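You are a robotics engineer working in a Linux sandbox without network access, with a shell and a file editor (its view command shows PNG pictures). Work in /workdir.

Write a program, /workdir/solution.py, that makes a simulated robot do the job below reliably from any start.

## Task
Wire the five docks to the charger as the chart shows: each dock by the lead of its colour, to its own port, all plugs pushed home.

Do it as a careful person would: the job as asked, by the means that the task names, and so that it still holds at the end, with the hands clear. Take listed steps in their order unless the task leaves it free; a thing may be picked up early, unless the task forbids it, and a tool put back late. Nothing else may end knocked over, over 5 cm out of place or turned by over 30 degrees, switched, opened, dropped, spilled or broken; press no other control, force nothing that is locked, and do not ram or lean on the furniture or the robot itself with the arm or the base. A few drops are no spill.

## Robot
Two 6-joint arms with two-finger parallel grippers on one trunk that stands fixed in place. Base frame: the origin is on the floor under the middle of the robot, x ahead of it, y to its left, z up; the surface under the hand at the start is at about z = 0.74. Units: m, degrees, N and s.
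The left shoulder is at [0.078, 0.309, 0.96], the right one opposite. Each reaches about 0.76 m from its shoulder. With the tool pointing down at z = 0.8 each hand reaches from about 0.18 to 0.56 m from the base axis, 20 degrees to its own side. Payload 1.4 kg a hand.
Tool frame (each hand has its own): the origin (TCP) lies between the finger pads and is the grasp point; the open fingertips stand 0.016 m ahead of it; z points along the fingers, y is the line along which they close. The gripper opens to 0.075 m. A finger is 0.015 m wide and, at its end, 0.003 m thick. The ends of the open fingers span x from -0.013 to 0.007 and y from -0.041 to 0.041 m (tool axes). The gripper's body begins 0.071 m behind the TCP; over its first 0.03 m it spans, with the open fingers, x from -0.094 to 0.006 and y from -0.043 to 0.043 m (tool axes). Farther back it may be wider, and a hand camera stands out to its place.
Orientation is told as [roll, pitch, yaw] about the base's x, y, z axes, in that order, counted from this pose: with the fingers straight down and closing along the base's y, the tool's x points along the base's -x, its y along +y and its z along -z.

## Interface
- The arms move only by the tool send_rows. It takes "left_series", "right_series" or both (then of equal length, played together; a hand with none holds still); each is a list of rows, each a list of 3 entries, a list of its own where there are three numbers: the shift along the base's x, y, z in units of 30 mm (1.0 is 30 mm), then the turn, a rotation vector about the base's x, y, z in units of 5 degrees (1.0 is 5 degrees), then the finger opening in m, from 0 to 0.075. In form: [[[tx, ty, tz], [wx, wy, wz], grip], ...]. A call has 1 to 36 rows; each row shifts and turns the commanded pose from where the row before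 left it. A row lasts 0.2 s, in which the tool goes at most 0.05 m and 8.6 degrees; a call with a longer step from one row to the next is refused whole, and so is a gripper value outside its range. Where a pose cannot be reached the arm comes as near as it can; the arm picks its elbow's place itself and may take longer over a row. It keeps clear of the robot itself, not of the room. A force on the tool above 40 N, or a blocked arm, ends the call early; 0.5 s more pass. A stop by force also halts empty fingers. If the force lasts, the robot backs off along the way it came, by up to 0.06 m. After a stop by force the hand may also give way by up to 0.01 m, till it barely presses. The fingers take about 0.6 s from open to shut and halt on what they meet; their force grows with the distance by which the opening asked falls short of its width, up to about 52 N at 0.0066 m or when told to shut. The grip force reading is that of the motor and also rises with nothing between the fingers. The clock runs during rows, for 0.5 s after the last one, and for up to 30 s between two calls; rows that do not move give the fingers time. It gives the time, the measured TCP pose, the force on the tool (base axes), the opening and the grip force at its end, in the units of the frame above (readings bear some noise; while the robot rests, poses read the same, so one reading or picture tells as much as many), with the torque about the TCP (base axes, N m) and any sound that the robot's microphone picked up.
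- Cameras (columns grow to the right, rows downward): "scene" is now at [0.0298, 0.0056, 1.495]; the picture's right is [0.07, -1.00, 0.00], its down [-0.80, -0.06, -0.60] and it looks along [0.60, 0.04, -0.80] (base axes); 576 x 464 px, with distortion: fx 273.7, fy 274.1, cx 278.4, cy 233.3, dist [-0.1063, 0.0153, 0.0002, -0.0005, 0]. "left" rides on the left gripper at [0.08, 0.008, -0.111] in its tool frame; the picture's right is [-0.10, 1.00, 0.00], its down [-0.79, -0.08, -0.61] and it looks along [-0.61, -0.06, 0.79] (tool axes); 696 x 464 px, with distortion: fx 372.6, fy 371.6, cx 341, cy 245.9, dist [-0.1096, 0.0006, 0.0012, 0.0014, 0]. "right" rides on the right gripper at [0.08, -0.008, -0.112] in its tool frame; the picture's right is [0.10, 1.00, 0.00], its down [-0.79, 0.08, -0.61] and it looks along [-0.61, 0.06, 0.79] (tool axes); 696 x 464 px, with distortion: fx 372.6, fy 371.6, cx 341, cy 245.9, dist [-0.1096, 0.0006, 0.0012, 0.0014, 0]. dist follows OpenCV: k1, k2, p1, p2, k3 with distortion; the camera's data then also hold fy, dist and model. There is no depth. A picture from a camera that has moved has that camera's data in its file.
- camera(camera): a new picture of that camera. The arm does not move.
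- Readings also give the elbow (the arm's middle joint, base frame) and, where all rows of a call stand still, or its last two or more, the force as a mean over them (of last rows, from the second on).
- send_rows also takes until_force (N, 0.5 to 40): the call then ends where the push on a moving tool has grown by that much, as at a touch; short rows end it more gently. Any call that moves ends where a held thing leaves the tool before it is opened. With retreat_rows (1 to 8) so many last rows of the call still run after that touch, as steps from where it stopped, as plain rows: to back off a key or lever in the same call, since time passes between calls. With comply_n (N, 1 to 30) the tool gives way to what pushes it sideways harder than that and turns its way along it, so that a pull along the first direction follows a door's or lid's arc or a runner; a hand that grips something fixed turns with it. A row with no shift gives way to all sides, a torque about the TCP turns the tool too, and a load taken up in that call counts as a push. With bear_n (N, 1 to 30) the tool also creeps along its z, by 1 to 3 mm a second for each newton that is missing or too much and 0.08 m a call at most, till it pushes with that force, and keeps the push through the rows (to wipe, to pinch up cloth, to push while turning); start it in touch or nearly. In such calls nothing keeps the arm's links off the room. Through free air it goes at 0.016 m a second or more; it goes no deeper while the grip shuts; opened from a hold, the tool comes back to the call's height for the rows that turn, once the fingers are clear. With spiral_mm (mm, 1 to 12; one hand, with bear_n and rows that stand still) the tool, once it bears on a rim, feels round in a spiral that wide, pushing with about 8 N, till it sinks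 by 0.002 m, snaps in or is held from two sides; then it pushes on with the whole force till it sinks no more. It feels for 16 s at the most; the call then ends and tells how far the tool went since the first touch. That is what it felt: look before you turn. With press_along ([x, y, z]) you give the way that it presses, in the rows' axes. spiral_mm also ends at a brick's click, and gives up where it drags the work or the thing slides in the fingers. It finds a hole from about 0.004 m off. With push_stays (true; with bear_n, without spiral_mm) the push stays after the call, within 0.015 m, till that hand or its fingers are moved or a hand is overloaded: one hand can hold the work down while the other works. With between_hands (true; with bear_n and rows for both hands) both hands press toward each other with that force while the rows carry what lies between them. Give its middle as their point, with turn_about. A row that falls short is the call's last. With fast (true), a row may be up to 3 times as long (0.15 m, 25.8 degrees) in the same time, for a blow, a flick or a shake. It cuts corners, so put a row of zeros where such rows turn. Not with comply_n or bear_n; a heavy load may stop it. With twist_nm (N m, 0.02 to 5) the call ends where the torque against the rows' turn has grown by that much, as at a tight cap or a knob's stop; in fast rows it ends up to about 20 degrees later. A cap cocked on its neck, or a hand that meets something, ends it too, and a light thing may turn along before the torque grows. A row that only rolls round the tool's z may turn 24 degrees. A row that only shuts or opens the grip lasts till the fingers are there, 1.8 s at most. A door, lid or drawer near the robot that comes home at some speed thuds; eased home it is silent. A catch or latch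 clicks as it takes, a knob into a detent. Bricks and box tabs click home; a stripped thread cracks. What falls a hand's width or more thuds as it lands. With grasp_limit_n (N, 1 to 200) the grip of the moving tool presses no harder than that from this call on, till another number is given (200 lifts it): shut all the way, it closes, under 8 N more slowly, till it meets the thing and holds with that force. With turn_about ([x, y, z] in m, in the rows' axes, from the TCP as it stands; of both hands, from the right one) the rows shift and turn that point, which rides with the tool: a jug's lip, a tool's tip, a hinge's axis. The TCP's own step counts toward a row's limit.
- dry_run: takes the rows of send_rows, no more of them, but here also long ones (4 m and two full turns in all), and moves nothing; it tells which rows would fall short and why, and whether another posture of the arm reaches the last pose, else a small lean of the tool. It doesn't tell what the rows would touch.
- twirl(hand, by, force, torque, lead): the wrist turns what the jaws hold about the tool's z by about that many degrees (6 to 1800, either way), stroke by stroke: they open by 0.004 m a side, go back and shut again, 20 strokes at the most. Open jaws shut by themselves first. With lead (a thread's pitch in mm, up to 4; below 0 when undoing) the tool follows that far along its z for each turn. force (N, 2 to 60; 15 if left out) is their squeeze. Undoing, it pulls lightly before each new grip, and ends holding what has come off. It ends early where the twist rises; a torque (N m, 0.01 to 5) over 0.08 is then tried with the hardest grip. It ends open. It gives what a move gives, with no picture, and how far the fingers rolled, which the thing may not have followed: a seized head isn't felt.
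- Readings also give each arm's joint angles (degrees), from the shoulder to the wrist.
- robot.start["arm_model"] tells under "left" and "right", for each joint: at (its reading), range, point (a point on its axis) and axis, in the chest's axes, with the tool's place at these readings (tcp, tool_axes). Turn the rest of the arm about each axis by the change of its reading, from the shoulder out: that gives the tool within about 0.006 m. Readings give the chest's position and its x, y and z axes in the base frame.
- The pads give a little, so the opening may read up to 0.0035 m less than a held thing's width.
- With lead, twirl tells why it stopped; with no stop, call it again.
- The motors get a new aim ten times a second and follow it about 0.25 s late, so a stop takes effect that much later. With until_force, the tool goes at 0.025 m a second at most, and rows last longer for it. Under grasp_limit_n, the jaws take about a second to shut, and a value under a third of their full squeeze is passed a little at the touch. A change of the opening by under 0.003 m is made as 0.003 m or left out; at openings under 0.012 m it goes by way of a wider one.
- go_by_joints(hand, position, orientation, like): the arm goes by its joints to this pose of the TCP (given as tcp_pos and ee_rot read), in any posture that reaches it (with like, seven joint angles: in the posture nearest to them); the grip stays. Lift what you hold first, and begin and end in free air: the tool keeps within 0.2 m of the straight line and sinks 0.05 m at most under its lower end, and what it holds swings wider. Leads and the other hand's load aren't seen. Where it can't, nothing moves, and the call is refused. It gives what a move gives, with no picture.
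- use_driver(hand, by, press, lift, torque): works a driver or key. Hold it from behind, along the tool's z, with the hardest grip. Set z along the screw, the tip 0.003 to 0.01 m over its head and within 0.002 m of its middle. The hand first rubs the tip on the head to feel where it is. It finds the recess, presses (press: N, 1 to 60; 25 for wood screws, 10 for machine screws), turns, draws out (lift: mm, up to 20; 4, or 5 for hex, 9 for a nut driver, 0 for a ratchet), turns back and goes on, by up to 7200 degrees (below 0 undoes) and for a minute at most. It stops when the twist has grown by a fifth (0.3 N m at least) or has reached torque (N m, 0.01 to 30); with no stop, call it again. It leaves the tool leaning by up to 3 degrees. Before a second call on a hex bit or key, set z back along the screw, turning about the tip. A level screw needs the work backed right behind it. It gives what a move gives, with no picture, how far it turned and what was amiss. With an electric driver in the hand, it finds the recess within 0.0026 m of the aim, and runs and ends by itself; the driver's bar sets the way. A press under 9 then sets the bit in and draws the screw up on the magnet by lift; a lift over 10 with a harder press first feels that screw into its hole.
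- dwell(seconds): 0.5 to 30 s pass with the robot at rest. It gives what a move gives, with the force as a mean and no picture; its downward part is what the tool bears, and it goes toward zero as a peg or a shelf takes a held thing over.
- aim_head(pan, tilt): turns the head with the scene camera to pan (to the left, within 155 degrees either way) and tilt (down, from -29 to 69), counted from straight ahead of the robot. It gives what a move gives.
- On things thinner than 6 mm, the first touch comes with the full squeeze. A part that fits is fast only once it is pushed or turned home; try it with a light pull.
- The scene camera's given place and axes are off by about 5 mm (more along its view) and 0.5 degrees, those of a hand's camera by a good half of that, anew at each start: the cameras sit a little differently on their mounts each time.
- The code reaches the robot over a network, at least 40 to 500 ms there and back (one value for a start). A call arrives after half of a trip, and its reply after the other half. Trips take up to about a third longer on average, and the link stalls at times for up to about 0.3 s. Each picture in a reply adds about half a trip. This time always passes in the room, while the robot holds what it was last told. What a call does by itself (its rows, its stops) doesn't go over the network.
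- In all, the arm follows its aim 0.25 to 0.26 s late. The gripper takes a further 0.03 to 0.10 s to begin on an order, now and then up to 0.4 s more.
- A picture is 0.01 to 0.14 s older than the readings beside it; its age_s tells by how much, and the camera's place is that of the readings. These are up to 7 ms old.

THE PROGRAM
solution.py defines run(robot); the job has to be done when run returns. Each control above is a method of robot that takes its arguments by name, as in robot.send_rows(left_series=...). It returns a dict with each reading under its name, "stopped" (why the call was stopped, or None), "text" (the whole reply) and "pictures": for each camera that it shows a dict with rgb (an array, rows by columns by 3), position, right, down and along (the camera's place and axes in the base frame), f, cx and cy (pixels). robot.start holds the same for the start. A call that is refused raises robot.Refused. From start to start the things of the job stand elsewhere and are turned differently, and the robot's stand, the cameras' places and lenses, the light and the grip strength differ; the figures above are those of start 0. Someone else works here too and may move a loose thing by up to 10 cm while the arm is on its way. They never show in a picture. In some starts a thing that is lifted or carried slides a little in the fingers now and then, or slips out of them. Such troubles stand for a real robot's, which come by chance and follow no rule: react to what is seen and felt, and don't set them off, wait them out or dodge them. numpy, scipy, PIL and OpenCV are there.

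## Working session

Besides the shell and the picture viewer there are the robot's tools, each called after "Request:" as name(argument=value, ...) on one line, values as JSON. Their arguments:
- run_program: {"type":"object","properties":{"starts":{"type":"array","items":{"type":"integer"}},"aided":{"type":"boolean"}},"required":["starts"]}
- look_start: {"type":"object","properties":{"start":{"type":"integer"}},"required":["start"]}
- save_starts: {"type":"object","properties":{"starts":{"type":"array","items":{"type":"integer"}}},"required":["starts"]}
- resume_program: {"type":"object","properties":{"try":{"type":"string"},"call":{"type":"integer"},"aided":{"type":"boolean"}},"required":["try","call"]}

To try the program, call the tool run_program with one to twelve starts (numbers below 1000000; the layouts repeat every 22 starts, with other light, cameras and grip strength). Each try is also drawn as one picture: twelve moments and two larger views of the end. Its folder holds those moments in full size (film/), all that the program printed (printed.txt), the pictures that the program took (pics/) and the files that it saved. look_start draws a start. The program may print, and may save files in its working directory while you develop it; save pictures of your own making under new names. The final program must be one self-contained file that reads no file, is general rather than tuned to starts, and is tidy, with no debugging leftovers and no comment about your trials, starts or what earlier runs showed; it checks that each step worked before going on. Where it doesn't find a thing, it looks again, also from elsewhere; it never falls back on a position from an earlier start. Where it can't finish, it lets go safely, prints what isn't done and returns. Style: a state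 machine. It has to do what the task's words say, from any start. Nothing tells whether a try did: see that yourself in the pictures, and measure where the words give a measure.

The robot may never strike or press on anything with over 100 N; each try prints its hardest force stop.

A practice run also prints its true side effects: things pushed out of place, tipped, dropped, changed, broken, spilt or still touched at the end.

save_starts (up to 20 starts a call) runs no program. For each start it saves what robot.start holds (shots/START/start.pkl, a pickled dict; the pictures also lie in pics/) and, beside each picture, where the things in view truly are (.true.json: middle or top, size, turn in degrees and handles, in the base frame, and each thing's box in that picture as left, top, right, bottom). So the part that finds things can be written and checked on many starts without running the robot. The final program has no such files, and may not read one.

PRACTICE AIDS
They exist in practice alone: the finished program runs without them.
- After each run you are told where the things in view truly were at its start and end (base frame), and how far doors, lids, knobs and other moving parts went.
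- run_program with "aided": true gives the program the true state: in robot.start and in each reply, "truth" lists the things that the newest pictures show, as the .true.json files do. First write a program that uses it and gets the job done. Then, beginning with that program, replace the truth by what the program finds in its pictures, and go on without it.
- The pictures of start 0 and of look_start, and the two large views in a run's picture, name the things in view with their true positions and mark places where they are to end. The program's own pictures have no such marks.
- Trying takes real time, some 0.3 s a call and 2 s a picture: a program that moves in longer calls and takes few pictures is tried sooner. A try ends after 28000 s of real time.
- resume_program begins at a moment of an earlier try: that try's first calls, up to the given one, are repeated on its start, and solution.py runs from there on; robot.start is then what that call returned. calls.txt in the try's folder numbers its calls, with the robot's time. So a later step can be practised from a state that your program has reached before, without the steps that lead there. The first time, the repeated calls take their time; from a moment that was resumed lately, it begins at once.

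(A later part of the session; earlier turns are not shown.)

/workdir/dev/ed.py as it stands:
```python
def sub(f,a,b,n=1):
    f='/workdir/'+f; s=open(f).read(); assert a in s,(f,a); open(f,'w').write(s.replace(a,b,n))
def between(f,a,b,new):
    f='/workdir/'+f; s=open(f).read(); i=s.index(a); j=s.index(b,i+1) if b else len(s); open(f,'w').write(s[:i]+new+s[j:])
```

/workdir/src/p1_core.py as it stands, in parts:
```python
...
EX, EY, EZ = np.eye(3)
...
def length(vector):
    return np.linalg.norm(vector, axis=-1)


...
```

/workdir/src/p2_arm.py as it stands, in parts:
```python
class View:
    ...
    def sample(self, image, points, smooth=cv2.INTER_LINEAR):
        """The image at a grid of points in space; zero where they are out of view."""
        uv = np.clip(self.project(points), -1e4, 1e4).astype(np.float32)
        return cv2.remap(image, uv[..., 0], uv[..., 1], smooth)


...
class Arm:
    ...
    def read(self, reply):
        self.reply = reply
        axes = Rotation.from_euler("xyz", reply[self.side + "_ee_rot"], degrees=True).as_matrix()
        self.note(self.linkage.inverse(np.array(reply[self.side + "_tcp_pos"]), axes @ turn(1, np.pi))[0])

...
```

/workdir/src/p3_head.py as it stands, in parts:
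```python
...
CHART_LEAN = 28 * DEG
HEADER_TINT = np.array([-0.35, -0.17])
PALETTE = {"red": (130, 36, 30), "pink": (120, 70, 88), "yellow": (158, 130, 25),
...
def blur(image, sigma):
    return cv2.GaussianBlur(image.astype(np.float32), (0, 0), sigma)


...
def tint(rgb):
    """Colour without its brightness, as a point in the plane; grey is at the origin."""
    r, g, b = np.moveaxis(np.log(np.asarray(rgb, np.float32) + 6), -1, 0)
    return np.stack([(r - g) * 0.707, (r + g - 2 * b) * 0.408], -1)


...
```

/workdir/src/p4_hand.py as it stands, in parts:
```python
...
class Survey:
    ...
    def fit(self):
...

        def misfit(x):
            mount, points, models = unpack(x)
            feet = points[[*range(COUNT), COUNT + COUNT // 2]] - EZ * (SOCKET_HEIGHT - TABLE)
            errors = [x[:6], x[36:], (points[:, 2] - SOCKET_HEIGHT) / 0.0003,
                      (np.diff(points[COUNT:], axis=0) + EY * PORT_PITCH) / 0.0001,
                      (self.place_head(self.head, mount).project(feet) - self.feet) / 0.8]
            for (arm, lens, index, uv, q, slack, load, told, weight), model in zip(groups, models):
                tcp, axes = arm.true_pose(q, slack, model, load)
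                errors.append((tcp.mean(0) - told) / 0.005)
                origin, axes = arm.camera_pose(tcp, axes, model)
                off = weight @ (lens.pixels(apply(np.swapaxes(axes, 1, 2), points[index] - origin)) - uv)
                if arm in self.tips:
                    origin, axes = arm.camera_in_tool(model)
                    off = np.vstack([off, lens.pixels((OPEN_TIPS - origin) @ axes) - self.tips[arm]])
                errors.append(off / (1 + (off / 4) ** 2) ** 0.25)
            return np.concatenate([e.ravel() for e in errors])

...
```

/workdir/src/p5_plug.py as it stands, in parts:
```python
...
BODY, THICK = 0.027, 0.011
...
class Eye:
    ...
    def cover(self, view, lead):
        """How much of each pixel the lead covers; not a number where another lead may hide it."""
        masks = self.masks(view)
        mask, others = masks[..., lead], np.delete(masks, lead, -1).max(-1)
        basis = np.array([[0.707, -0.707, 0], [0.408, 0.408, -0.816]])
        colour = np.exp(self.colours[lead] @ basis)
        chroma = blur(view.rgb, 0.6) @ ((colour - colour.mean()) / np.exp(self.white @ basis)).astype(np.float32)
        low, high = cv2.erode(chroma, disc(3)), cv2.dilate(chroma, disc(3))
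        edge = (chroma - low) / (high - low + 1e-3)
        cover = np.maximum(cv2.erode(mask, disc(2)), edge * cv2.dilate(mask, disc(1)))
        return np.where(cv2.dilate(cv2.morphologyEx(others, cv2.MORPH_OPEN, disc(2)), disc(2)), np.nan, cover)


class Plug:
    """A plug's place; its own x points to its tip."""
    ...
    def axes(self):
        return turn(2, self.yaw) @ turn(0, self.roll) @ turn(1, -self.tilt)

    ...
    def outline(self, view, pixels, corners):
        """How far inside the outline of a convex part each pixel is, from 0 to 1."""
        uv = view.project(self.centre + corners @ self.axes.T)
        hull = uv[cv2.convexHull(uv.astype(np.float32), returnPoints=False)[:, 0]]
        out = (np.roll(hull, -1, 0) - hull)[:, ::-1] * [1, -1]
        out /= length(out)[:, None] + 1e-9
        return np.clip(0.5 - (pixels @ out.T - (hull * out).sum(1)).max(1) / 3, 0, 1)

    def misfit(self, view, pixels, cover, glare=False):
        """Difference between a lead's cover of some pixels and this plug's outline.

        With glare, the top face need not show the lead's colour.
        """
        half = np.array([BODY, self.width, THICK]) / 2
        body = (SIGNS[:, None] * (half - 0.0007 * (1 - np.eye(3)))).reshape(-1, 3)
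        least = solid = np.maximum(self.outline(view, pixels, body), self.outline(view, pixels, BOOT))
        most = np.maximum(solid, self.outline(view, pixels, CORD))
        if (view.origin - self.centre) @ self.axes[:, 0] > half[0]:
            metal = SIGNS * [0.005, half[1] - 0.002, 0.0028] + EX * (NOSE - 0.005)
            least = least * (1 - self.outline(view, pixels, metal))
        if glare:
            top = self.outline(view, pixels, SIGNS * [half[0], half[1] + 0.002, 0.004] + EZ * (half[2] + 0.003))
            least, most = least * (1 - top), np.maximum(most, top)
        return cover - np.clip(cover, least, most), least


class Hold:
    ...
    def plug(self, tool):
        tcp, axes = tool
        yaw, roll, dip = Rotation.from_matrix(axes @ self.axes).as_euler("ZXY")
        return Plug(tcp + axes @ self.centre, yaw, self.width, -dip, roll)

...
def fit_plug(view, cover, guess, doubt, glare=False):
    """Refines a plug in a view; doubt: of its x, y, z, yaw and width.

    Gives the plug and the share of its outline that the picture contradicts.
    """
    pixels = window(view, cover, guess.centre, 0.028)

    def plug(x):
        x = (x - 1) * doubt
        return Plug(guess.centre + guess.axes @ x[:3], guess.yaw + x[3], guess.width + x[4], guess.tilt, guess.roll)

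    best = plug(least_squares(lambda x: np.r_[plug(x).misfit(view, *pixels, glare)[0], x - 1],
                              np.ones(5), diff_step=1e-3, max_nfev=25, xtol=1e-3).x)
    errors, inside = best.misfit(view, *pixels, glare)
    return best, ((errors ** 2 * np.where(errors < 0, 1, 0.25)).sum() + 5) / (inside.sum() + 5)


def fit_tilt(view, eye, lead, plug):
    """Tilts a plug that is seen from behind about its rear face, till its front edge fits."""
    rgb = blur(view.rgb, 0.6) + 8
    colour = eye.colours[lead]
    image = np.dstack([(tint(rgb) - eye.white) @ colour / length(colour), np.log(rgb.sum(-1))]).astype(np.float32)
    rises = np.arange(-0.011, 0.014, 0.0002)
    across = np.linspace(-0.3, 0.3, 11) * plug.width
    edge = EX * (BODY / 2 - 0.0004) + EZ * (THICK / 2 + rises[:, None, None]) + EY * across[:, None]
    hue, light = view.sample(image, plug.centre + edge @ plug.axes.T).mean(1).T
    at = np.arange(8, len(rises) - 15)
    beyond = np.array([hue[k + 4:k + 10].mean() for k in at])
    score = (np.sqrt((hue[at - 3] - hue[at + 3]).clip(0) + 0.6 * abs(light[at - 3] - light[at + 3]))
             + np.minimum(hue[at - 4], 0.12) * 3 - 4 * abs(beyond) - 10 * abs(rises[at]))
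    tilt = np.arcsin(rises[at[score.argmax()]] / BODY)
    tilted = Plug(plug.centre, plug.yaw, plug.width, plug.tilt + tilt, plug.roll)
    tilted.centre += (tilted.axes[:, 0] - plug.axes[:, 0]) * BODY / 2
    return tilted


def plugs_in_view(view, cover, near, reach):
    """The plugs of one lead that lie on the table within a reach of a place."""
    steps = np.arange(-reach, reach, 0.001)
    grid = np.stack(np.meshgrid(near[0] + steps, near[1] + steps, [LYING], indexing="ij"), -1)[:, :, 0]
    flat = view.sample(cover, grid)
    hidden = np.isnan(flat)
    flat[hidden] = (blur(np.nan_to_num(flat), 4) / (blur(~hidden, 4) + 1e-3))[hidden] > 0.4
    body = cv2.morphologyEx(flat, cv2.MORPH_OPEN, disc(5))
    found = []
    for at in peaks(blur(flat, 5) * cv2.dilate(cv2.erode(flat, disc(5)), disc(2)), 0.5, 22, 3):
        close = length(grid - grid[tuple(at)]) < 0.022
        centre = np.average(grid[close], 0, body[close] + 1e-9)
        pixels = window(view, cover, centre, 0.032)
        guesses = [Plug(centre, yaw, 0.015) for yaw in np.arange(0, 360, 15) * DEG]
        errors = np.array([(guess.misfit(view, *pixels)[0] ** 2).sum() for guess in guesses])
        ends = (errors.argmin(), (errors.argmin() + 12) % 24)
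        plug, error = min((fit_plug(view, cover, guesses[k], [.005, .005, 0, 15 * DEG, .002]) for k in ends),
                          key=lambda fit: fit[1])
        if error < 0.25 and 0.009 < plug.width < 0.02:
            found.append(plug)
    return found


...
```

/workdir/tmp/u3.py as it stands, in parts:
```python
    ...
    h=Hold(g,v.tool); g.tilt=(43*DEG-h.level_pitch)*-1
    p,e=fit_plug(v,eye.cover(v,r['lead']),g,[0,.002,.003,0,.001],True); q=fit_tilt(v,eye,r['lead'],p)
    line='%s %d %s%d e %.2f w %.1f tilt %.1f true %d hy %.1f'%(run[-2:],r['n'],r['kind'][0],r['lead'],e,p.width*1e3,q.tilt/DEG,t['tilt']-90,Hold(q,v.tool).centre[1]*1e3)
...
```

View /workdir/tmp/a.png

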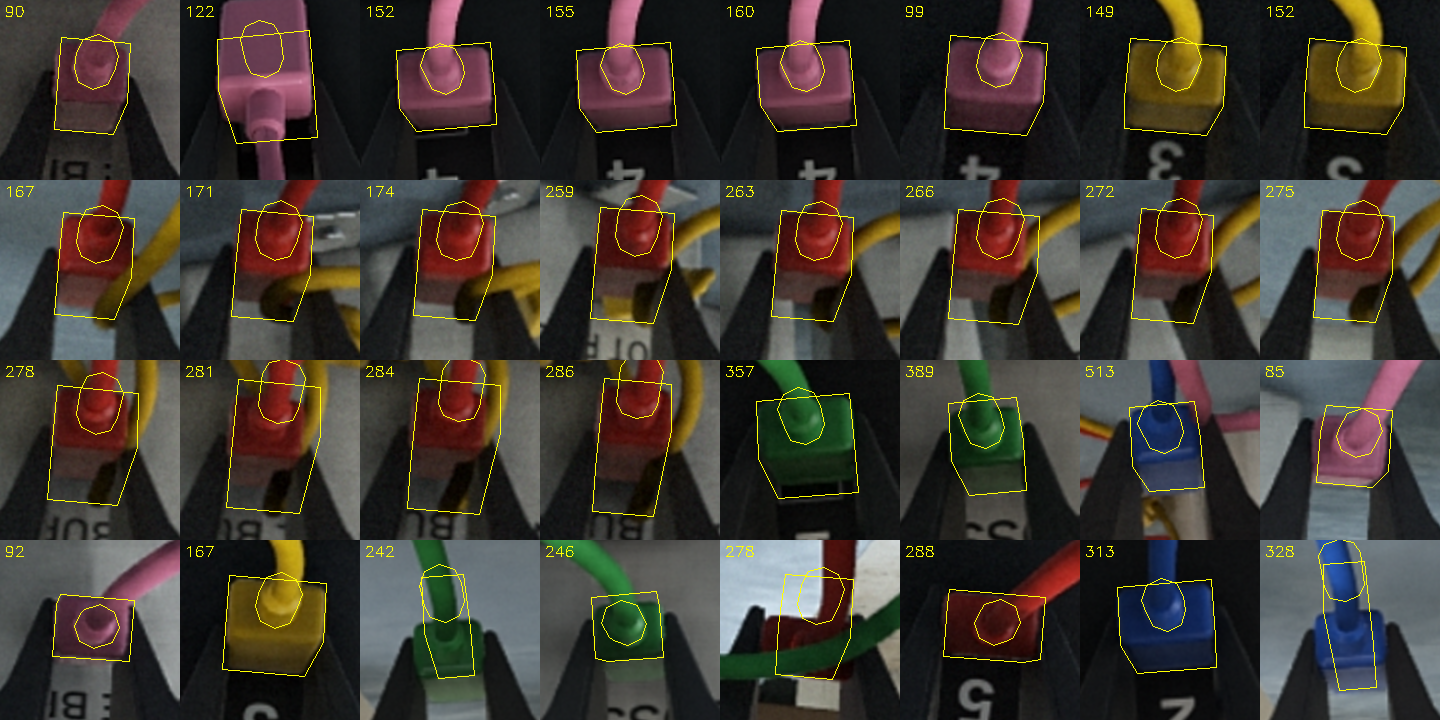

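```bash
cd /workdir && python3 - <<'E'
exec(open('/workdir/dev/ed.py').read())
P='src/p5_plug.py'
between(P,'def fit_tilt(view','def plugs_in_view','''def fit_tilt(view, eye, lead, plug):
    """Tilts a plug that is seen from behind about its rear face, till its front edge fits."""
    rgb = blur(view.rgb, 0.6) / np.exp(eye.white @ TINT_AXES) + 8
    colour = eye.colours[lead]
    image = np.dstack([tint(rgb) @ colour / length(colour), np.log(rgb.sum(-1))]).astype(np.float32)
    rises = np.arange(-0.009, 0.013, 0.0002)
    across = np.linspace(-0.3, 0.3, 11) * plug.width
    edge = EX * (BODY / 2 - 0.001) + EZ * (THICK / 2 + rises[:, None, None]) + EY * across[:, None]
    hue, light = view.sample(image, plug.centre + edge @ plug.axes.T).mean(1).T
    tinted = np.cumsum((hue - np.median(hue[-20:])).clip(0, 0.14) - 0.07)
    steps = -np.gradient(hue).clip(None, 0) + 0.5 * abs(np.gradient(light))
    rise = rises[(tinted + 12 * steps).argmax()]
    tilted = Plug(plug.centre, plug.yaw, plug.width, plug.tilt + np.arcsin(rise / BODY), plug.roll)
    tilted.centre += (tilted.axes[:, 0] - plug.axes[:, 0]) * BODY / 2
    return tilted


''')
sub(P,'''        basis = np.array([[0.707, -0.707, 0], [0.408, 0.408, -0.816]])
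        colour = np.exp(self.colours[lead] @ basis)
        chroma = blur(view.rgb, 0.6) @ ((colour - colour.mean()) / np.exp(self.white @ basis))''','''        colour = np.exp(self.colours[lead] @ TINT_AXES)
        chroma = blur(view.rgb, 0.6) @ ((colour - colour.mean()) / np.exp(self.white @ TINT_AXES))''')
sub('src/p3_head.py','''    r, g, b = np.moveaxis(np.log(np.asarray(rgb, np.float32) + 6), -1, 0)
    return np.stack([(r - g) * 0.707, (r + g - 2 * b) * 0.408], -1)
''','''    return np.log(np.asarray(rgb, np.float32) + 6) @ TINT_AXES.T
''')
sub('src/p3_head.py','HEADER_TINT =','TINT_AXES = np.array([[0.707, -0.707, 0], [0.408, 0.408, -0.816]], np.float32)\nHEADER_TINT =')
sub(P,'''            least, most = least * (1 - top), np.maximum(most, top)''','''            least, most = self.outline(view, pixels, body) * (1 - top), np.maximum(most, top)''')
sub(P,'''    best = plug(least_squares(lambda x: np.r_[plug(x).misfit(view, *pixels, glare)[0], x - 1],
                              np.ones(5), diff_step=1e-3, max_nfev=25, xtol=1e-3).x)
''','''    def misfit(x):
        return np.r_[plug(x).misfit(view, *pixels, glare)[0], x - 1]

    starts = [np.array([0, 0, z, 0, 0]) + 1 for z in (np.arange(-2.25, 2.3, 0.5) if doubt[2] else [0.0])]
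    start = min(starts, key=lambda x: length(misfit(x)))
    best = plug(least_squares(misfit, start, diff_step=1e-3, max_nfev=25, xtol=1e-3).x)
''')
E
sed -i 's/\[0,.002,.003,0,.001\]/[0,.001,.003,0,.0003]/' tmp/u3.py; python3 tmp/u3.py 028_start0 029_start1 029_start3
```

```text
t0 90 s2 e 0.14 w 12.9 tilt 4.5 true 5 hy 0.1 | miss err [0.5 1.6] true [ 6.  -0.4  0. ] sc 0.58
t0 118 f2 e 0.06 w 17.1 tilt 8.4 true 0 hy 0.4 | miss err [0.  6.5] true [ 0.  3. -5.] sc 0.81
t0 120 f2 e 0.07 w 17.2 tilt 12.8 true -2 hy 0.3 | miss err [ 0.1 10.8] true [ 0.   4.  -8.8] sc 0.75
t0 122 f2 e 0.16 w 17.3 tilt 3.1 true -58 hy 0.4
t0 149 f2 e 0.10 w 17.2 tilt 0.7 true 0 hy 0.4 | miss err [0.6 1.2] true [ 1. -0.  0.] sc 0.79
t0 152 f2 e 0.10 w 17.3 tilt 0.3 true -1 hy 0.3 | miss err [0.1 1.7] true [ 0.   5.  -3.4] sc 0.79
t0 155 f2 e 0.10 w 17.2 tilt 0.8 true 0 hy 0.3 | miss err [0.8 1.3] true [ 0.  3. -1.] sc 0.79
t0 160 f2 e 0.10 w 17.2 tilt 2.0 true -1 hy 0.4 | miss err [0.8 2.1] true [ 1.   0.6 -1.4] sc 0.81
t1 99 f2 e 0.07 w 17.3 tilt 0.8 true -2 hy 0.2 | miss err [0.  2.2] true [ 5.  -0.   0.2] sc 0.80
t1 149 f3 e 0.12 w 17.2 tilt 2.3 true 0 hy -0.1 | miss err [0.1 1.5] true [ 0. -1.  4.] sc 0.79
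t1 152 f3 e 0.13 w 17.3 tilt 1.0 true -1 hy -0.1 | miss err [0.2 1.8] true [ 1.  -1.  -0.4] sc 0.80
t1 167 s4 e 0.07 w 12.8 tilt 8.7 true 0 hy 0.1
t1 171 s4 e 0.08 w 12.9 tilt 2.6 true -4 hy 0.6
t1 259 s4 e 0.08 w 13.0 tilt 9.8 true -1 hy 0.5
t1 263 s4 e 0.07 w 13.0 tilt 7.2 true -3 hy 0.5
t1 266 s4 e 0.07 w 13.0 tilt 6.2 true -3 hy 0.7
t1 272 s4 e 0.07 w 12.9 tilt 3.9 true -6 hy 0.6
t1 275 s4 e 0.07 w 12.9 tilt 9.6 true 2 hy 0.4
t1 278 s4 e 0.07 w 13.1 tilt 13.4 true 1 hy 0.3 | miss err [0. 8.] true [ 1.  -3.4 -1.6] sc 0.62
t1 281 s4 e 0.11 w 13.3 tilt 24.8 true 2 hy 1.9 | miss err [2.4 9.8] true [ 1.   3.  -0.2] sc 0.76
t1 284 s4 e 0.07 w 13.2 tilt 19.1 true 1 hy 0.5 | miss err [ 0.8 11.8] true [ 1.   1.  -0.6] sc 0.74
t1 286 s4 e 0.10 w 12.6 tilt 9.8 true 4 hy 0.2 | miss err [-0.   1.9] true [4.  0.6 0.6] sc 0.70
t1 357 f1 e 0.07 w 17.0 tilt 5.5 true -1 hy -0.1 | miss err [0.4 4.6] true [ 0.   2.  -4.4] sc 0.78
t1 513 s0 e 0.05 w 12.6 tilt 20.5 true 3 hy 0.1
t3 92 s2 e 0.15 w 13.1 tilt -3.1 true 1 hy 0.6 | miss err [ 0.4 -2.3] true [2.  0.  0.4] sc 0.69
t3 167 f3 e 0.09 w 17.2 tilt 2.5 true 1 hy -0.1 | miss err [-0.4  1.7] true [ 1.  -0.  -0.6] sc 0.80
t3 246 s1 e 0.17 w 12.5 tilt -12.8 true -1 hy 0.2 | miss err [-0.1 -5.5] true [ 2.   0.  -0.4] sc 0.70
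t3 278 f4 e 0.30 w 16.8 tilt 14.7 true -11 hy 0.2
t3 288 f4 e 0.18 w 16.8 tilt 1.3 true 0 hy 0.4 | miss err [0.5 1.3] true [ 2.  -0.4  0. ] sc 0.80
t3 303 f0 e 0.07 w 16.8 tilt 15.0 true 0 hy 0.1
t3 307 f0 e 0.08 w 17.0 tilt 1.7 true 1 hy 0.3 | miss err [0.3 1.3] true [0.  1.  2.4] sc 0.84
t3 313 f0 e 0.08 w 17.1 tilt 1.3 true 1 hy 0.3 | miss err [-0.   1.6] true [ 2.   1.  -0.6] sc 0.83
t3 328 s0 e 0.15 w 12.6 tilt 22.0 true 1 hy 0.1
t3 338 s0 e 0.16 w 12.7 tilt 0.1 true 1 hy 0.1 | miss err [0.2 1.4] true [ 2.   0.  -0.6] sc 0.67
small right 13 [ 0.44  0.3  -0.09] [0.63 4.3  8.14]
small left 9 [ 0.19  0.53 -0.86] [0.17 1.96 3.49]
flat right 8 [0.14 1.07 1.58] [0.31 0.47 0.44]
flat left 20 [0.35 0.97 0.71] [0.35 2.53 3.75]
```

View /workdir/tmp/a.png

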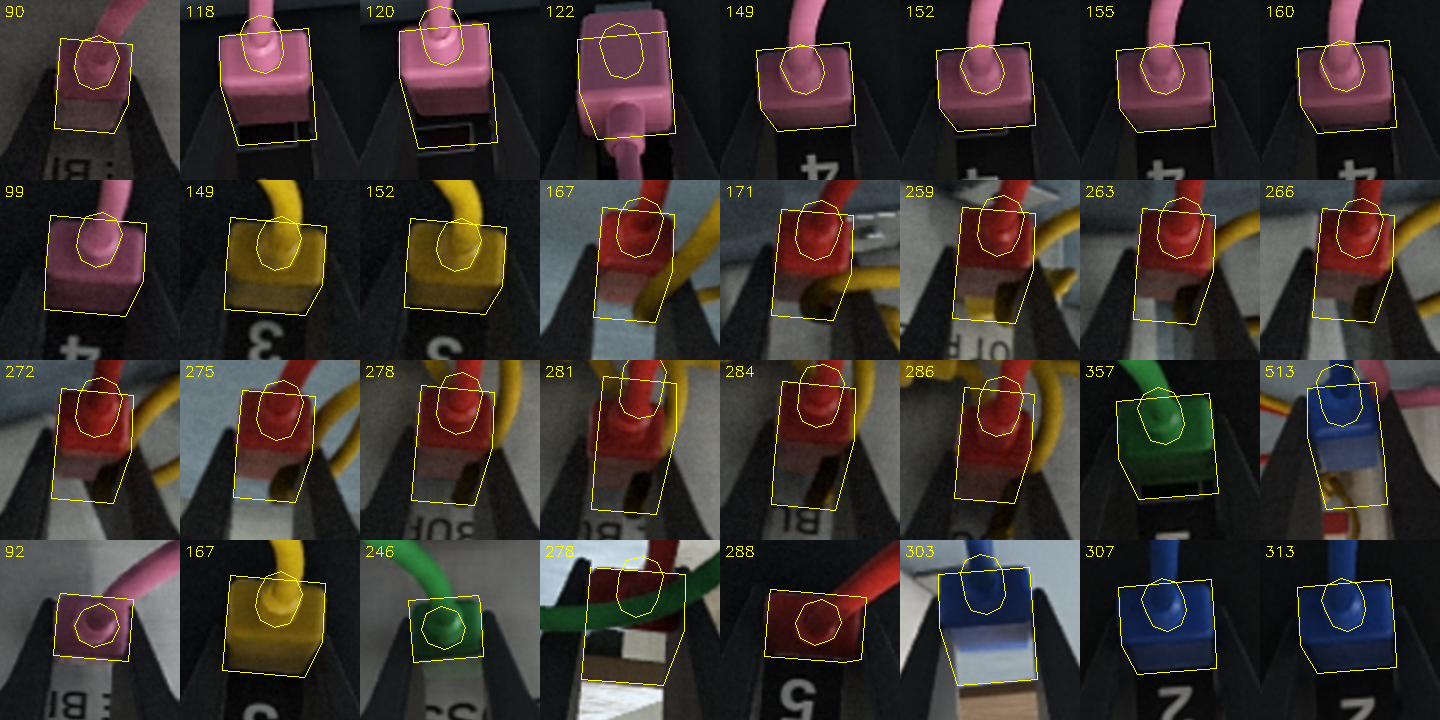

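```bash
cd /workdir && ls && wc -l src/* dev/* && cat build.sh && cat src/p1_core.py src/p2_arm.py
```

```text
__pycache__
build.sh
dev
pics
runs
shots
solution.py
src
start0
tmp
   152 src/p1_core.py
   237 src/p2_arm.py
   186 src/p3_head.py
   194 src/p4_hand.py
   218 src/p5_plug.py
   127 src/p6_plan.py
   438 src/p7_job.py
    12 dev/a1.py
    12 dev/a10.py
    19 dev/a11.py
    22 dev/a12.py
    30 dev/a13.py
    24 dev/a2.py
    16 dev/a3.py
    17 dev/a4.py
    11 dev/a5.py
    21 dev/a6.py
    14 dev/a7.py
    14 dev/a8.py
     8 dev/a9.py
    38 dev/base.py
    17 dev/brief.py
    20 dev/cal0.py
    18 dev/cheat.py
    45 dev/data.py
    26 dev/dbg.py
    25 dev/e1.py
    21 dev/e2.py
    23 dev/e3.py
    17 dev/e4.py
    11 dev/e5.py
     4 dev/ed.py
    24 dev/geo.py
    65 dev/hooks.py
    46 dev/kin.py
    22 dev/mkres.py
    12 dev/plot.py
    51 dev/sfm.py
    32 dev/sfm2.py
    34 dev/sfm3.py
    51 dev/sfm4.py
    27 dev/sfm5.py
    11 dev/sfm6.py
    27 dev/sfm7.py
    14 dev/sheet.py
    31 dev/x1.py
    17 dev/x2.py
    11 dev/x3.py
    36 dev/x4.py
    17 dev/x5.py
    12 dev/x6.py
    23 dev/x7.py
    12 dev/x8.py
   102 dev/x_base.py
    21 dev/y1.py
    34 dev/y2.py
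    57 dev/y3.py
    45 dev/y4.py
    53 dev/y5.py
    30 dev/z1.py
    26 dev/z2.py
  2980 total
#!/bin/bash
cd /workdir
if [ "$1" = final ]; then cat src/p*.py > solution.py; else cat src/p*.py dev/dbg.py dev/hooks.py $1 > solution.py; fi
python3 -m py_compile solution.py
import itertools

import cv2
import numpy as np
from scipy import ndimage
from scipy.optimize import least_squares, linear_sum_assignment
from scipy.spatial.transform import Rotation

# ----------------------------------------------------------------------------
# Geometry. Lengths in metres, angles in radians, z up, x into the sockets.
# ----------------------------------------------------------------------------

DEG = np.pi / 180
EX, EY, EZ = np.eye(3)
TABLE = 0.74
SIDES = ("left", "right")


class Setback(Exception):
    """A step did not work; the state machine decides what to try next."""


def turn(axis, angle):
    """Rotation matrices about the x, y or z axis (0, 1, 2)."""
    angle = np.asarray(angle, float)
    i, j = (axis + 1) % 3, (axis + 2) % 3
    m = np.zeros(angle.shape + (3, 3))
    m[..., axis, axis] = 1
    m[..., i, i] = m[..., j, j] = np.cos(angle)
    m[..., j, i] = np.sin(angle)
    m[..., i, j] = -m[..., j, i]
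    return m


def tool_axes(yaw, pitch, roll=0.0):
    """Tool axes with the fingers pitched forward from straight down."""
    return turn(2, yaw) @ turn(0, roll) @ turn(1, np.pi - np.asarray(pitch))


def spin(vector):
    return Rotation.from_rotvec(vector).as_matrix()


def spin_between(new, old):
    return Rotation.from_matrix(new @ np.swapaxes(old, -1, -2)).as_rotvec()


def apply(axes, vector):
    return (axes @ np.asarray(vector, float)[..., None])[..., 0]


def wrap(angle):
    return (angle + np.pi) % (2 * np.pi) - np.pi


def length(vector):
    return np.linalg.norm(vector, axis=-1)


class Linkage:
    """Kinematics of one arm: a base turn, three parallel joints and a wrist."""

    def __init__(self, model, chest):
        used = [0, 1, 3, 4, 5, 6]
        points = np.array(model["point"])[used] + chest
        tcp = np.array(model["tcp"]) + chest
        self.start = tcp, Rotation.from_matrix(np.transpose(model["tool_axes"])).as_matrix()
        fingers = self.start[1][:, 2]
        wrist = points[5] + fingers * ((points[4] - points[5]) @ fingers)
        self.base = np.r_[points[0, :2], points[1, 2]]
        chain = np.vstack([points[1:4], wrist]) - self.base
        self.shoulder = length(chain[0])
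        self.links = length(np.diff(chain, axis=0))
        self.tool = (tcp - wrist) @ self.start[1]
        self.limits = np.tile([-np.pi, np.pi], (6, 1))
        q = self.inverse(*self.start)[0]
        sense = np.sign((self.forward(q)[3] * np.array(model["axis"])[used]).sum(1))
        room = (np.array(model["range"]) - np.array(model["at"])[:, None])[used] * DEG
        self.limits = np.sort(q[:, None] + sense[:, None] * room, 1)

    def forward(self, q):
        """TCP, tool axes, and the joints' points and axes."""
        slopes = np.cumsum(q[..., 1:4], -1)
        yaw = turn(2, q[..., 0])
        out, across = yaw[..., 0], yaw[..., 1]
        points = [self.base + 0 * out, self.base + self.shoulder * out]
        for k, link in enumerate(self.links):
            slope = slopes[..., k, None]
            points.append(points[-1] + link * (np.sin(slope) * out + np.cos(slope) * EZ))
        wrist = yaw @ turn(1, slopes[..., 2])
        axes = wrist @ turn(0, q[..., 4] - np.pi / 2) @ turn(2, q[..., 5])
        hinges = [EZ + 0 * out, across, across, across, wrist[..., 0], axes[..., 2]]
        return (points[-1] + axes @ self.tool, axes,
                np.stack(points + points[-1:], -2), np.stack(hinges, -2))

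    def inverse(self, tcp, axes):
        """Joint angles and their margin to the limits (below zero: out of reach)."""
        wrist = tcp - axes @ self.tool - self.base
        q1 = np.arctan2(wrist[..., 1], wrist[..., 0])
        m = turn(2, -q1) @ axes
        slope = np.arctan2(m[..., 0, 2], m[..., 2, 2]) % (2 * np.pi)
        upper, fore, hand = self.links
        r = length(wrist[..., :2]) - self.shoulder - hand * np.sin(slope)
        z = wrist[..., 2] - hand * np.cos(slope)
        cosine = (r * r + z * z - upper ** 2 - fore ** 2) / (2 * upper * fore)
        q3 = np.arccos(np.clip(cosine, -1, 1))
        q2 = np.arctan2(r, z) - np.arctan2(fore * np.sin(q3), upper + fore * np.cos(q3))
        q5 = np.pi / 2 - np.arcsin(np.clip(m[..., 1, 2], -1, 1))
        q6 = np.arctan2(m[..., 1, 0], m[..., 1, 1])
        q = np.stack(np.broadcast_arrays(q1, q2, q3, slope - q2 - q3, q5, q6), -1)
        margin = np.minimum(q - self.limits[:, 0], self.limits[:, 1] - q).min(-1)
        return q, np.minimum(margin, q3 - 15 * DEG)

    def weight_torque(self, q):
        """Rough torque of the arm's own weight at each joint."""
        _, axes, points, hinges = self.forward(q)
        centres = np.concatenate([(points[..., 1:4, :] + points[..., 2:5, :]) / 2,
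                                  points[..., 5:, :] + axes[..., None, :, 2] * 0.035,
                                  points[..., 5:, :] + axes[..., None, :, 2] * 0.095], -2)
        weights = -9.81 * np.array([1.5, 1.0, 0.45, 0.4, 0.7]) * np.triu(np.ones((6, 5)), -1)
        levers = weights @ centres - weights.sum(1)[:, None] * points
        return (np.cross(levers, EZ) * hinges).sum(-1)


class Friction:
    """Learns how far each soft joint trails its command, by direction and load."""

    PRIOR = DEG * np.array([[0, 0, .35, 0], [.3, -.05, .3, .105], [-.1, 0, .25, .11],
                            [.3, -.5, .45, .35], [0, -.7, .6, .35], [0, 0, .55, 0]])
    DOUBT = DEG * np.array([[.08, 0, .08, 0], [.3, .04, .15, .02], [.3, .05, .15, .02],
                            [.5, .5, .15, .15], [.15, .5, .12, .15], [.1, 0, .12, 0]])

    def __init__(self):
        self.terms = self.PRIOR.copy()
        self.doubt = np.array([np.diag(d ** 2) for d in self.DOUBT])

    @staticmethod
    def features(load, way):
        return np.stack(np.broadcast_arrays(1.0, load, way, way * abs(load)), -1)

    def lag(self, load, way):
        return (self.features(load, way) * self.terms).sum(-1)

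    def learn(self, load, way, lag, travel):
        drift = (0.03 * DEG) ** 2 * (1 + min(travel / (3 * DEG), 12))
        for j in np.nonzero(way)[0]:
            f = self.features(load[j], way[j])
            self.doubt[j] += np.diag([drift, 0, drift / 3, 0])
            spread = self.doubt[j] @ f
            gain = spread / (f @ spread + (0.1 * DEG) ** 2)
            self.terms[j] += gain * np.clip(lag[j] - f @ self.terms[j], -0.8 * DEG, 0.8 * DEG)
            self.doubt[j] -= np.outer(gain, spread)


class View:
    """One picture with its lens and the place it was taken from."""

    def __init__(self, picture):
        self.rgb = np.asarray(picture["rgb"])
        self.lens = np.array([[picture["f"], 0, picture["cx"]],
                              [0, picture.get("fy", picture["f"]), picture["cy"]], [0, 0, 1.0]])
        self.dist = np.array(picture.get("dist", np.zeros(5)), float)
        axes = np.transpose([picture["right"], picture["down"], picture["along"]])
        self.told = np.array(picture["position"], float), Rotation.from_matrix(axes).as_matrix()
        self.origin, self.axes = self.told

    def pixels(self, local):
        """Pixels of points in camera axes; points well out of view land far outside."""
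        depth = np.maximum(local[..., 2], 1e-4)
        x, y = local[..., 0] / depth, local[..., 1] / depth
        r = np.minimum(x * x + y * y, 2.5)
        k1, k2, p1, p2, k3 = self.dist
        gain = 1 + r * (k1 + r * (k2 + r * k3))
        x0, y0 = np.clip(x, -2, 2), np.clip(y, -2, 2)
        bent = np.stack([x * gain + 2 * p1 * x0 * y0 + p2 * (r + 2 * x0 * x0),
                         y * gain + 2 * p2 * x0 * y0 + p1 * (r + 2 * y0 * y0)], -1)
        return bent * np.diag(self.lens)[:2] + self.lens[:2, 2]

    def project(self, points):
        return self.pixels((points - self.origin) @ self.axes)

    def sees(self, points, border=0):
        uv = self.project(points)
        return ((uv >= border) & (uv <= np.array(self.rgb.shape[1::-1]) - 1 - border)).all(-1)

    def rays(self, uv):
        uv = np.asarray(uv, float)
        flat = cv2.undistortPointsIter(uv.reshape(-1, 1, 2), self.lens, self.dist, None, None,
                                       (cv2.TERM_CRITERIA_COUNT, 25, 0)).reshape(uv.shape)
        return np.concatenate([flat, np.ones(uv.shape[:-1] + (1,))], -1) @ self.axes.T

    def on_plane(self, uv, axis, value):
        rays = self.rays(uv)
        return self.origin + rays * ((value - self.origin[axis]) / rays[..., axis])[..., None]

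    def sample(self, image, points, smooth=cv2.INTER_LINEAR):
        """The image at a grid of points in space; zero where they are out of view."""
        uv = np.clip(self.project(points), -1e4, 1e4).astype(np.float32)
        return cv2.remap(image, uv[..., 0], uv[..., 1], smooth)


# ----------------------------------------------------------------------------
# One arm: where its hand truly is, and how to move it in spite of soft joints.
# ----------------------------------------------------------------------------

OPEN = 0.075
OFFSET, SHIFT, MOUNT_TURN, MOUNT_SHIFT, PLAY, SAG = (
    slice(0, 6), slice(6, 9), slice(9, 12), slice(12, 15), slice(15, 21), slice(21, 27))
MODEL_PRIOR = np.r_[np.zeros(15), DEG * np.array([.22, .06, .03, 0, .1, 0]),
                    0, .0015, .002, .006, .002, 0]
MODEL_DOUBT = np.r_[DEG * np.array([1, 1.5, 1.5, 4, 4, 4]), [.03] * 3, [.5 * DEG] * 3, [.003] * 3,
                    DEG * np.array([.08, .05, .04, .04, .08, .04]),
                    1e-5, .0007, .001, .002, .002, 1e-5]
SOFTNESS = np.array([.0135, .014, .015, .107, .105, .1])    # radians per newton metre
PLAY_WIDTH = 0.2 * DEG


class Arm:
    def __init__(self, robot, side):
        self.robot, self.side = robot, side
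        chest = np.array([0, 0, round(robot.start["chest position"][2], 3)])
        self.linkage = Linkage(robot.start["arm_model"][side], chest)
        self.friction = Friction()
        self.model = MODEL_PRIOR.copy()
        tcp, axes = self.linkage.start
        origin, camera = View(robot.start["pictures"][side]).told
        self.mount = (origin - tcp) @ axes, axes.T @ camera
        self.q = self.command = self.linkage.inverse(tcp, axes)[0]
        self.slack = np.zeros(6)
        self.grip = OPEN
        self.reply = robot.start
        self.heard = []
        self.adrift = False

    # -- the calibrated model

    def true_pose(self, q, slack, model=None, load=None):
        model = self.model if model is None else model
        load = self.linkage.weight_torque(q) if load is None else load
        tcp, axes, _, _ = self.linkage.forward(
            q + model[OFFSET] - model[PLAY] * slack + model[SAG] * load)
        return tcp + model[SHIFT], axes

    def camera_in_tool(self, model=None):
        model = self.model if model is None else model
        return self.mount[0] + model[MOUNT_SHIFT], spin(model[MOUNT_TURN]) @ self.mount[1]

    def camera_pose(self, tcp, axes, model=None):
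        origin, camera = self.camera_in_tool(model)
        return tcp + axes @ origin, axes @ camera

    def joints_for(self, tcp, axes):
        """Motor angles (play left aside) for a true pose, and their margin."""
        q, margin = self.linkage.inverse(tcp - self.model[SHIFT], axes)
        motors = q - self.model[OFFSET] - self.model[SAG] * self.linkage.weight_torque(q)
        limits = self.linkage.limits
        return motors, np.minimum(margin, np.minimum(motors - limits[:, 0], limits[:, 1] - motors).min(-1))

    @property
    def pose(self):
        return self.true_pose(self.q, self.slack)

    @property
    def width(self):
        return self.reply[self.side + "_width"]

    def look(self):
        view = View(self.robot.camera(camera=self.side)["pictures"][self.side])
        axes = view.told[1] @ self.mount[1].T
        self.note(self.linkage.inverse(view.told[0] - axes @ self.mount[0], axes)[0])
        view.arm, view.q, view.slack, view.width = self, self.q, self.slack, self.width
        return self.place(view)

    def place(self, view):
        view.tool = self.true_pose(view.q, view.slack)
        view.origin, view.axes = self.camera_pose(*view.tool)
        return view

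    # -- moving

    def note(self, q):
        self.slack = np.clip(self.slack + (q - self.q) / PLAY_WIDTH, -1, 1)
        self.q = q

    def read(self, reply):
        self.reply = reply
        axes = Rotation.from_euler("xyz", reply[self.side + "_ee_rot"], degrees=True).as_matrix()
        self.note(self.linkage.inverse(np.array(reply[self.side + "_tcp_pos"]), axes @ turn(1, np.pi))[0])

    def send(self, commands, hold):
        """Plays joint commands as rows; returns why the robot stopped, or None."""
        commands = np.vstack([self.command, commands])
        tcp, axes, _, _ = self.linkage.forward(commands)
        rows = []
        for k in range(1, len(commands)):
            shift, twist = tcp[k] - tcp[k - 1], spin_between(axes[k], axes[k - 1]) / DEG
            n = int(max(length(shift) / 0.049, length(twist) / 8.5)) + 1
            rows += [[(shift / 0.03 / n).tolist(), (twist / 5 / n).tolist(), self.grip]] * n
        rows += [[[0, 0, 0], [0, 0, 0], self.grip]] * hold
        self.command = commands[-1]
        for part in np.array_split(np.arange(len(rows)), (len(rows) + 35) // 36):
            reply = self.robot.send_rows(**{self.side + "_series": [rows[k] for k in part]})
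            self.adrift |= bool(reply["stopped"]) or "out of reach" in reply["text"]
            if reply.get("heard"):
                self.heard.append(str(reply["heard"]))
            if reply["stopped"]:
                break
        return reply

    def follow(self, tcp, axes, force=None, hold=2, free=True):
        """Follows true poses, one a row, leading each joint by its friction.

        force: one push per row (newtons, base axes) and the point where it acts.
        """
        links, margin = self.joints_for(tcp, axes)
        if margin.min() < 0.5 * DEG:
            raise Setback("a pose is out of reach")
        loads = self.linkage.weight_torque(links)
        play = self.model[PLAY]
        start = self.q
        target, link = self.q.copy(), self.q - play * self.slack
        middle = self.friction.lag(loads[0], 0)
        lead = np.clip((self.command - self.q - middle) / (self.friction.lag(loads[0], 1) - middle), -.6, .6)
        way, turned, commands = np.zeros(6), self.q.copy(), []
        for wanted, load in zip(links, loads):
            moves = abs(wanted - link) > np.where(np.sign(wanted - link) == way, 0, 0.08 * DEG)
            new_way = np.where(moves, np.sign(wanted - link), way)
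            turned = np.where(new_way != way, target, turned)
            link = np.where(moves, wanted, link)
            target = np.where(moves, wanted + play * new_way, target)
            way = new_way
            commands.append(target + self.friction.lag(load, np.where(way != 0, way, lead * 0.5)))
        commands = np.array(commands)
        if force is not None:
            pushes, point = force
            _, _, points, hinges = self.linkage.forward(links)
            levers = np.cross(hinges, point - self.model[SHIFT] - points)
            commands += apply(levers, pushes) * SOFTNESS
        reply = self.send(commands, hold)
        self.note(turned)
        self.read(reply)
        if reply["stopped"]:
            self.command = self.q.copy()
        elif free and force is None and hold >= 2 and not self.adrift:
            settled = (self.q - turned) * way > 0.7 * DEG
            self.friction.learn(loads[-1], way * settled, self.command - self.q, length(self.q - start))
        return reply["stopped"]

    def settle(self):
        """In free air after a stop: makes the robot's command known again."""
        if self.adrift:
            reply, q = self.reply, self.q
            self.read(self.robot.go_by_joints(
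                hand=self.side, position=list(reply[self.side + "_tcp_pos"]),
                orientation=list(reply[self.side + "_ee_rot"]), like=list(reply[self.side + "_joint angles"])))
            self.command, self.adrift = q, False

    @staticmethod
    def sweep(poses, step, twist, ease=True):
        """Rows through a list of poses, slowing down at the end."""
        legs = [(a, b[0] - a[0], spin_between(b[1], a[1])) for a, b in zip(poses, poses[1:])]
        spans = np.array([max(length(d) / step, length(w) / twist, 1e-6) for _, d, w in legs])
        total = spans.sum()
        tail = [gap for gap in (0.85, 0.3, 0.08) if gap < total * 0.8] if ease else []
        run = total - (tail[0] if tail else 0)
        marks = np.r_[np.linspace(0, run, int(np.ceil(run)) + 1)[1:], total - np.array(tail[1:] + [0] * bool(tail))]
        tcp, axes = [], []
        for mark in marks:
            k = min(np.searchsorted(np.cumsum(spans), mark - 1e-9), len(legs) - 1)
            (p, a), d, w = legs[k]
            part = (mark - spans[:k].sum()) / spans[k]
            tcp.append(p + d * part)
            axes.append(spin(w * part) @ a)
        return np.array(tcp), np.array(axes)

    def move(self, *poses, step=0.03, twist=6.5 * DEG, hold=2, free=True):
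        self.travel(*self.sweep([self.pose, *poses], step, twist), hold=hold, free=free)

    def travel(self, tcp, axes, **options):
        stop = self.follow(tcp, axes, **options)
        if stop:
            raise Setback(f"the {self.side} arm stopped: {stop}")

    def set_grip(self, opening, rows=3):
        self.grip = float(np.clip(opening, 0, OPEN))
        reply = self.send(np.empty((0, 6)), rows)
        self.read(reply)
        if reply["stopped"]:
            self.command = self.q.copy()
```

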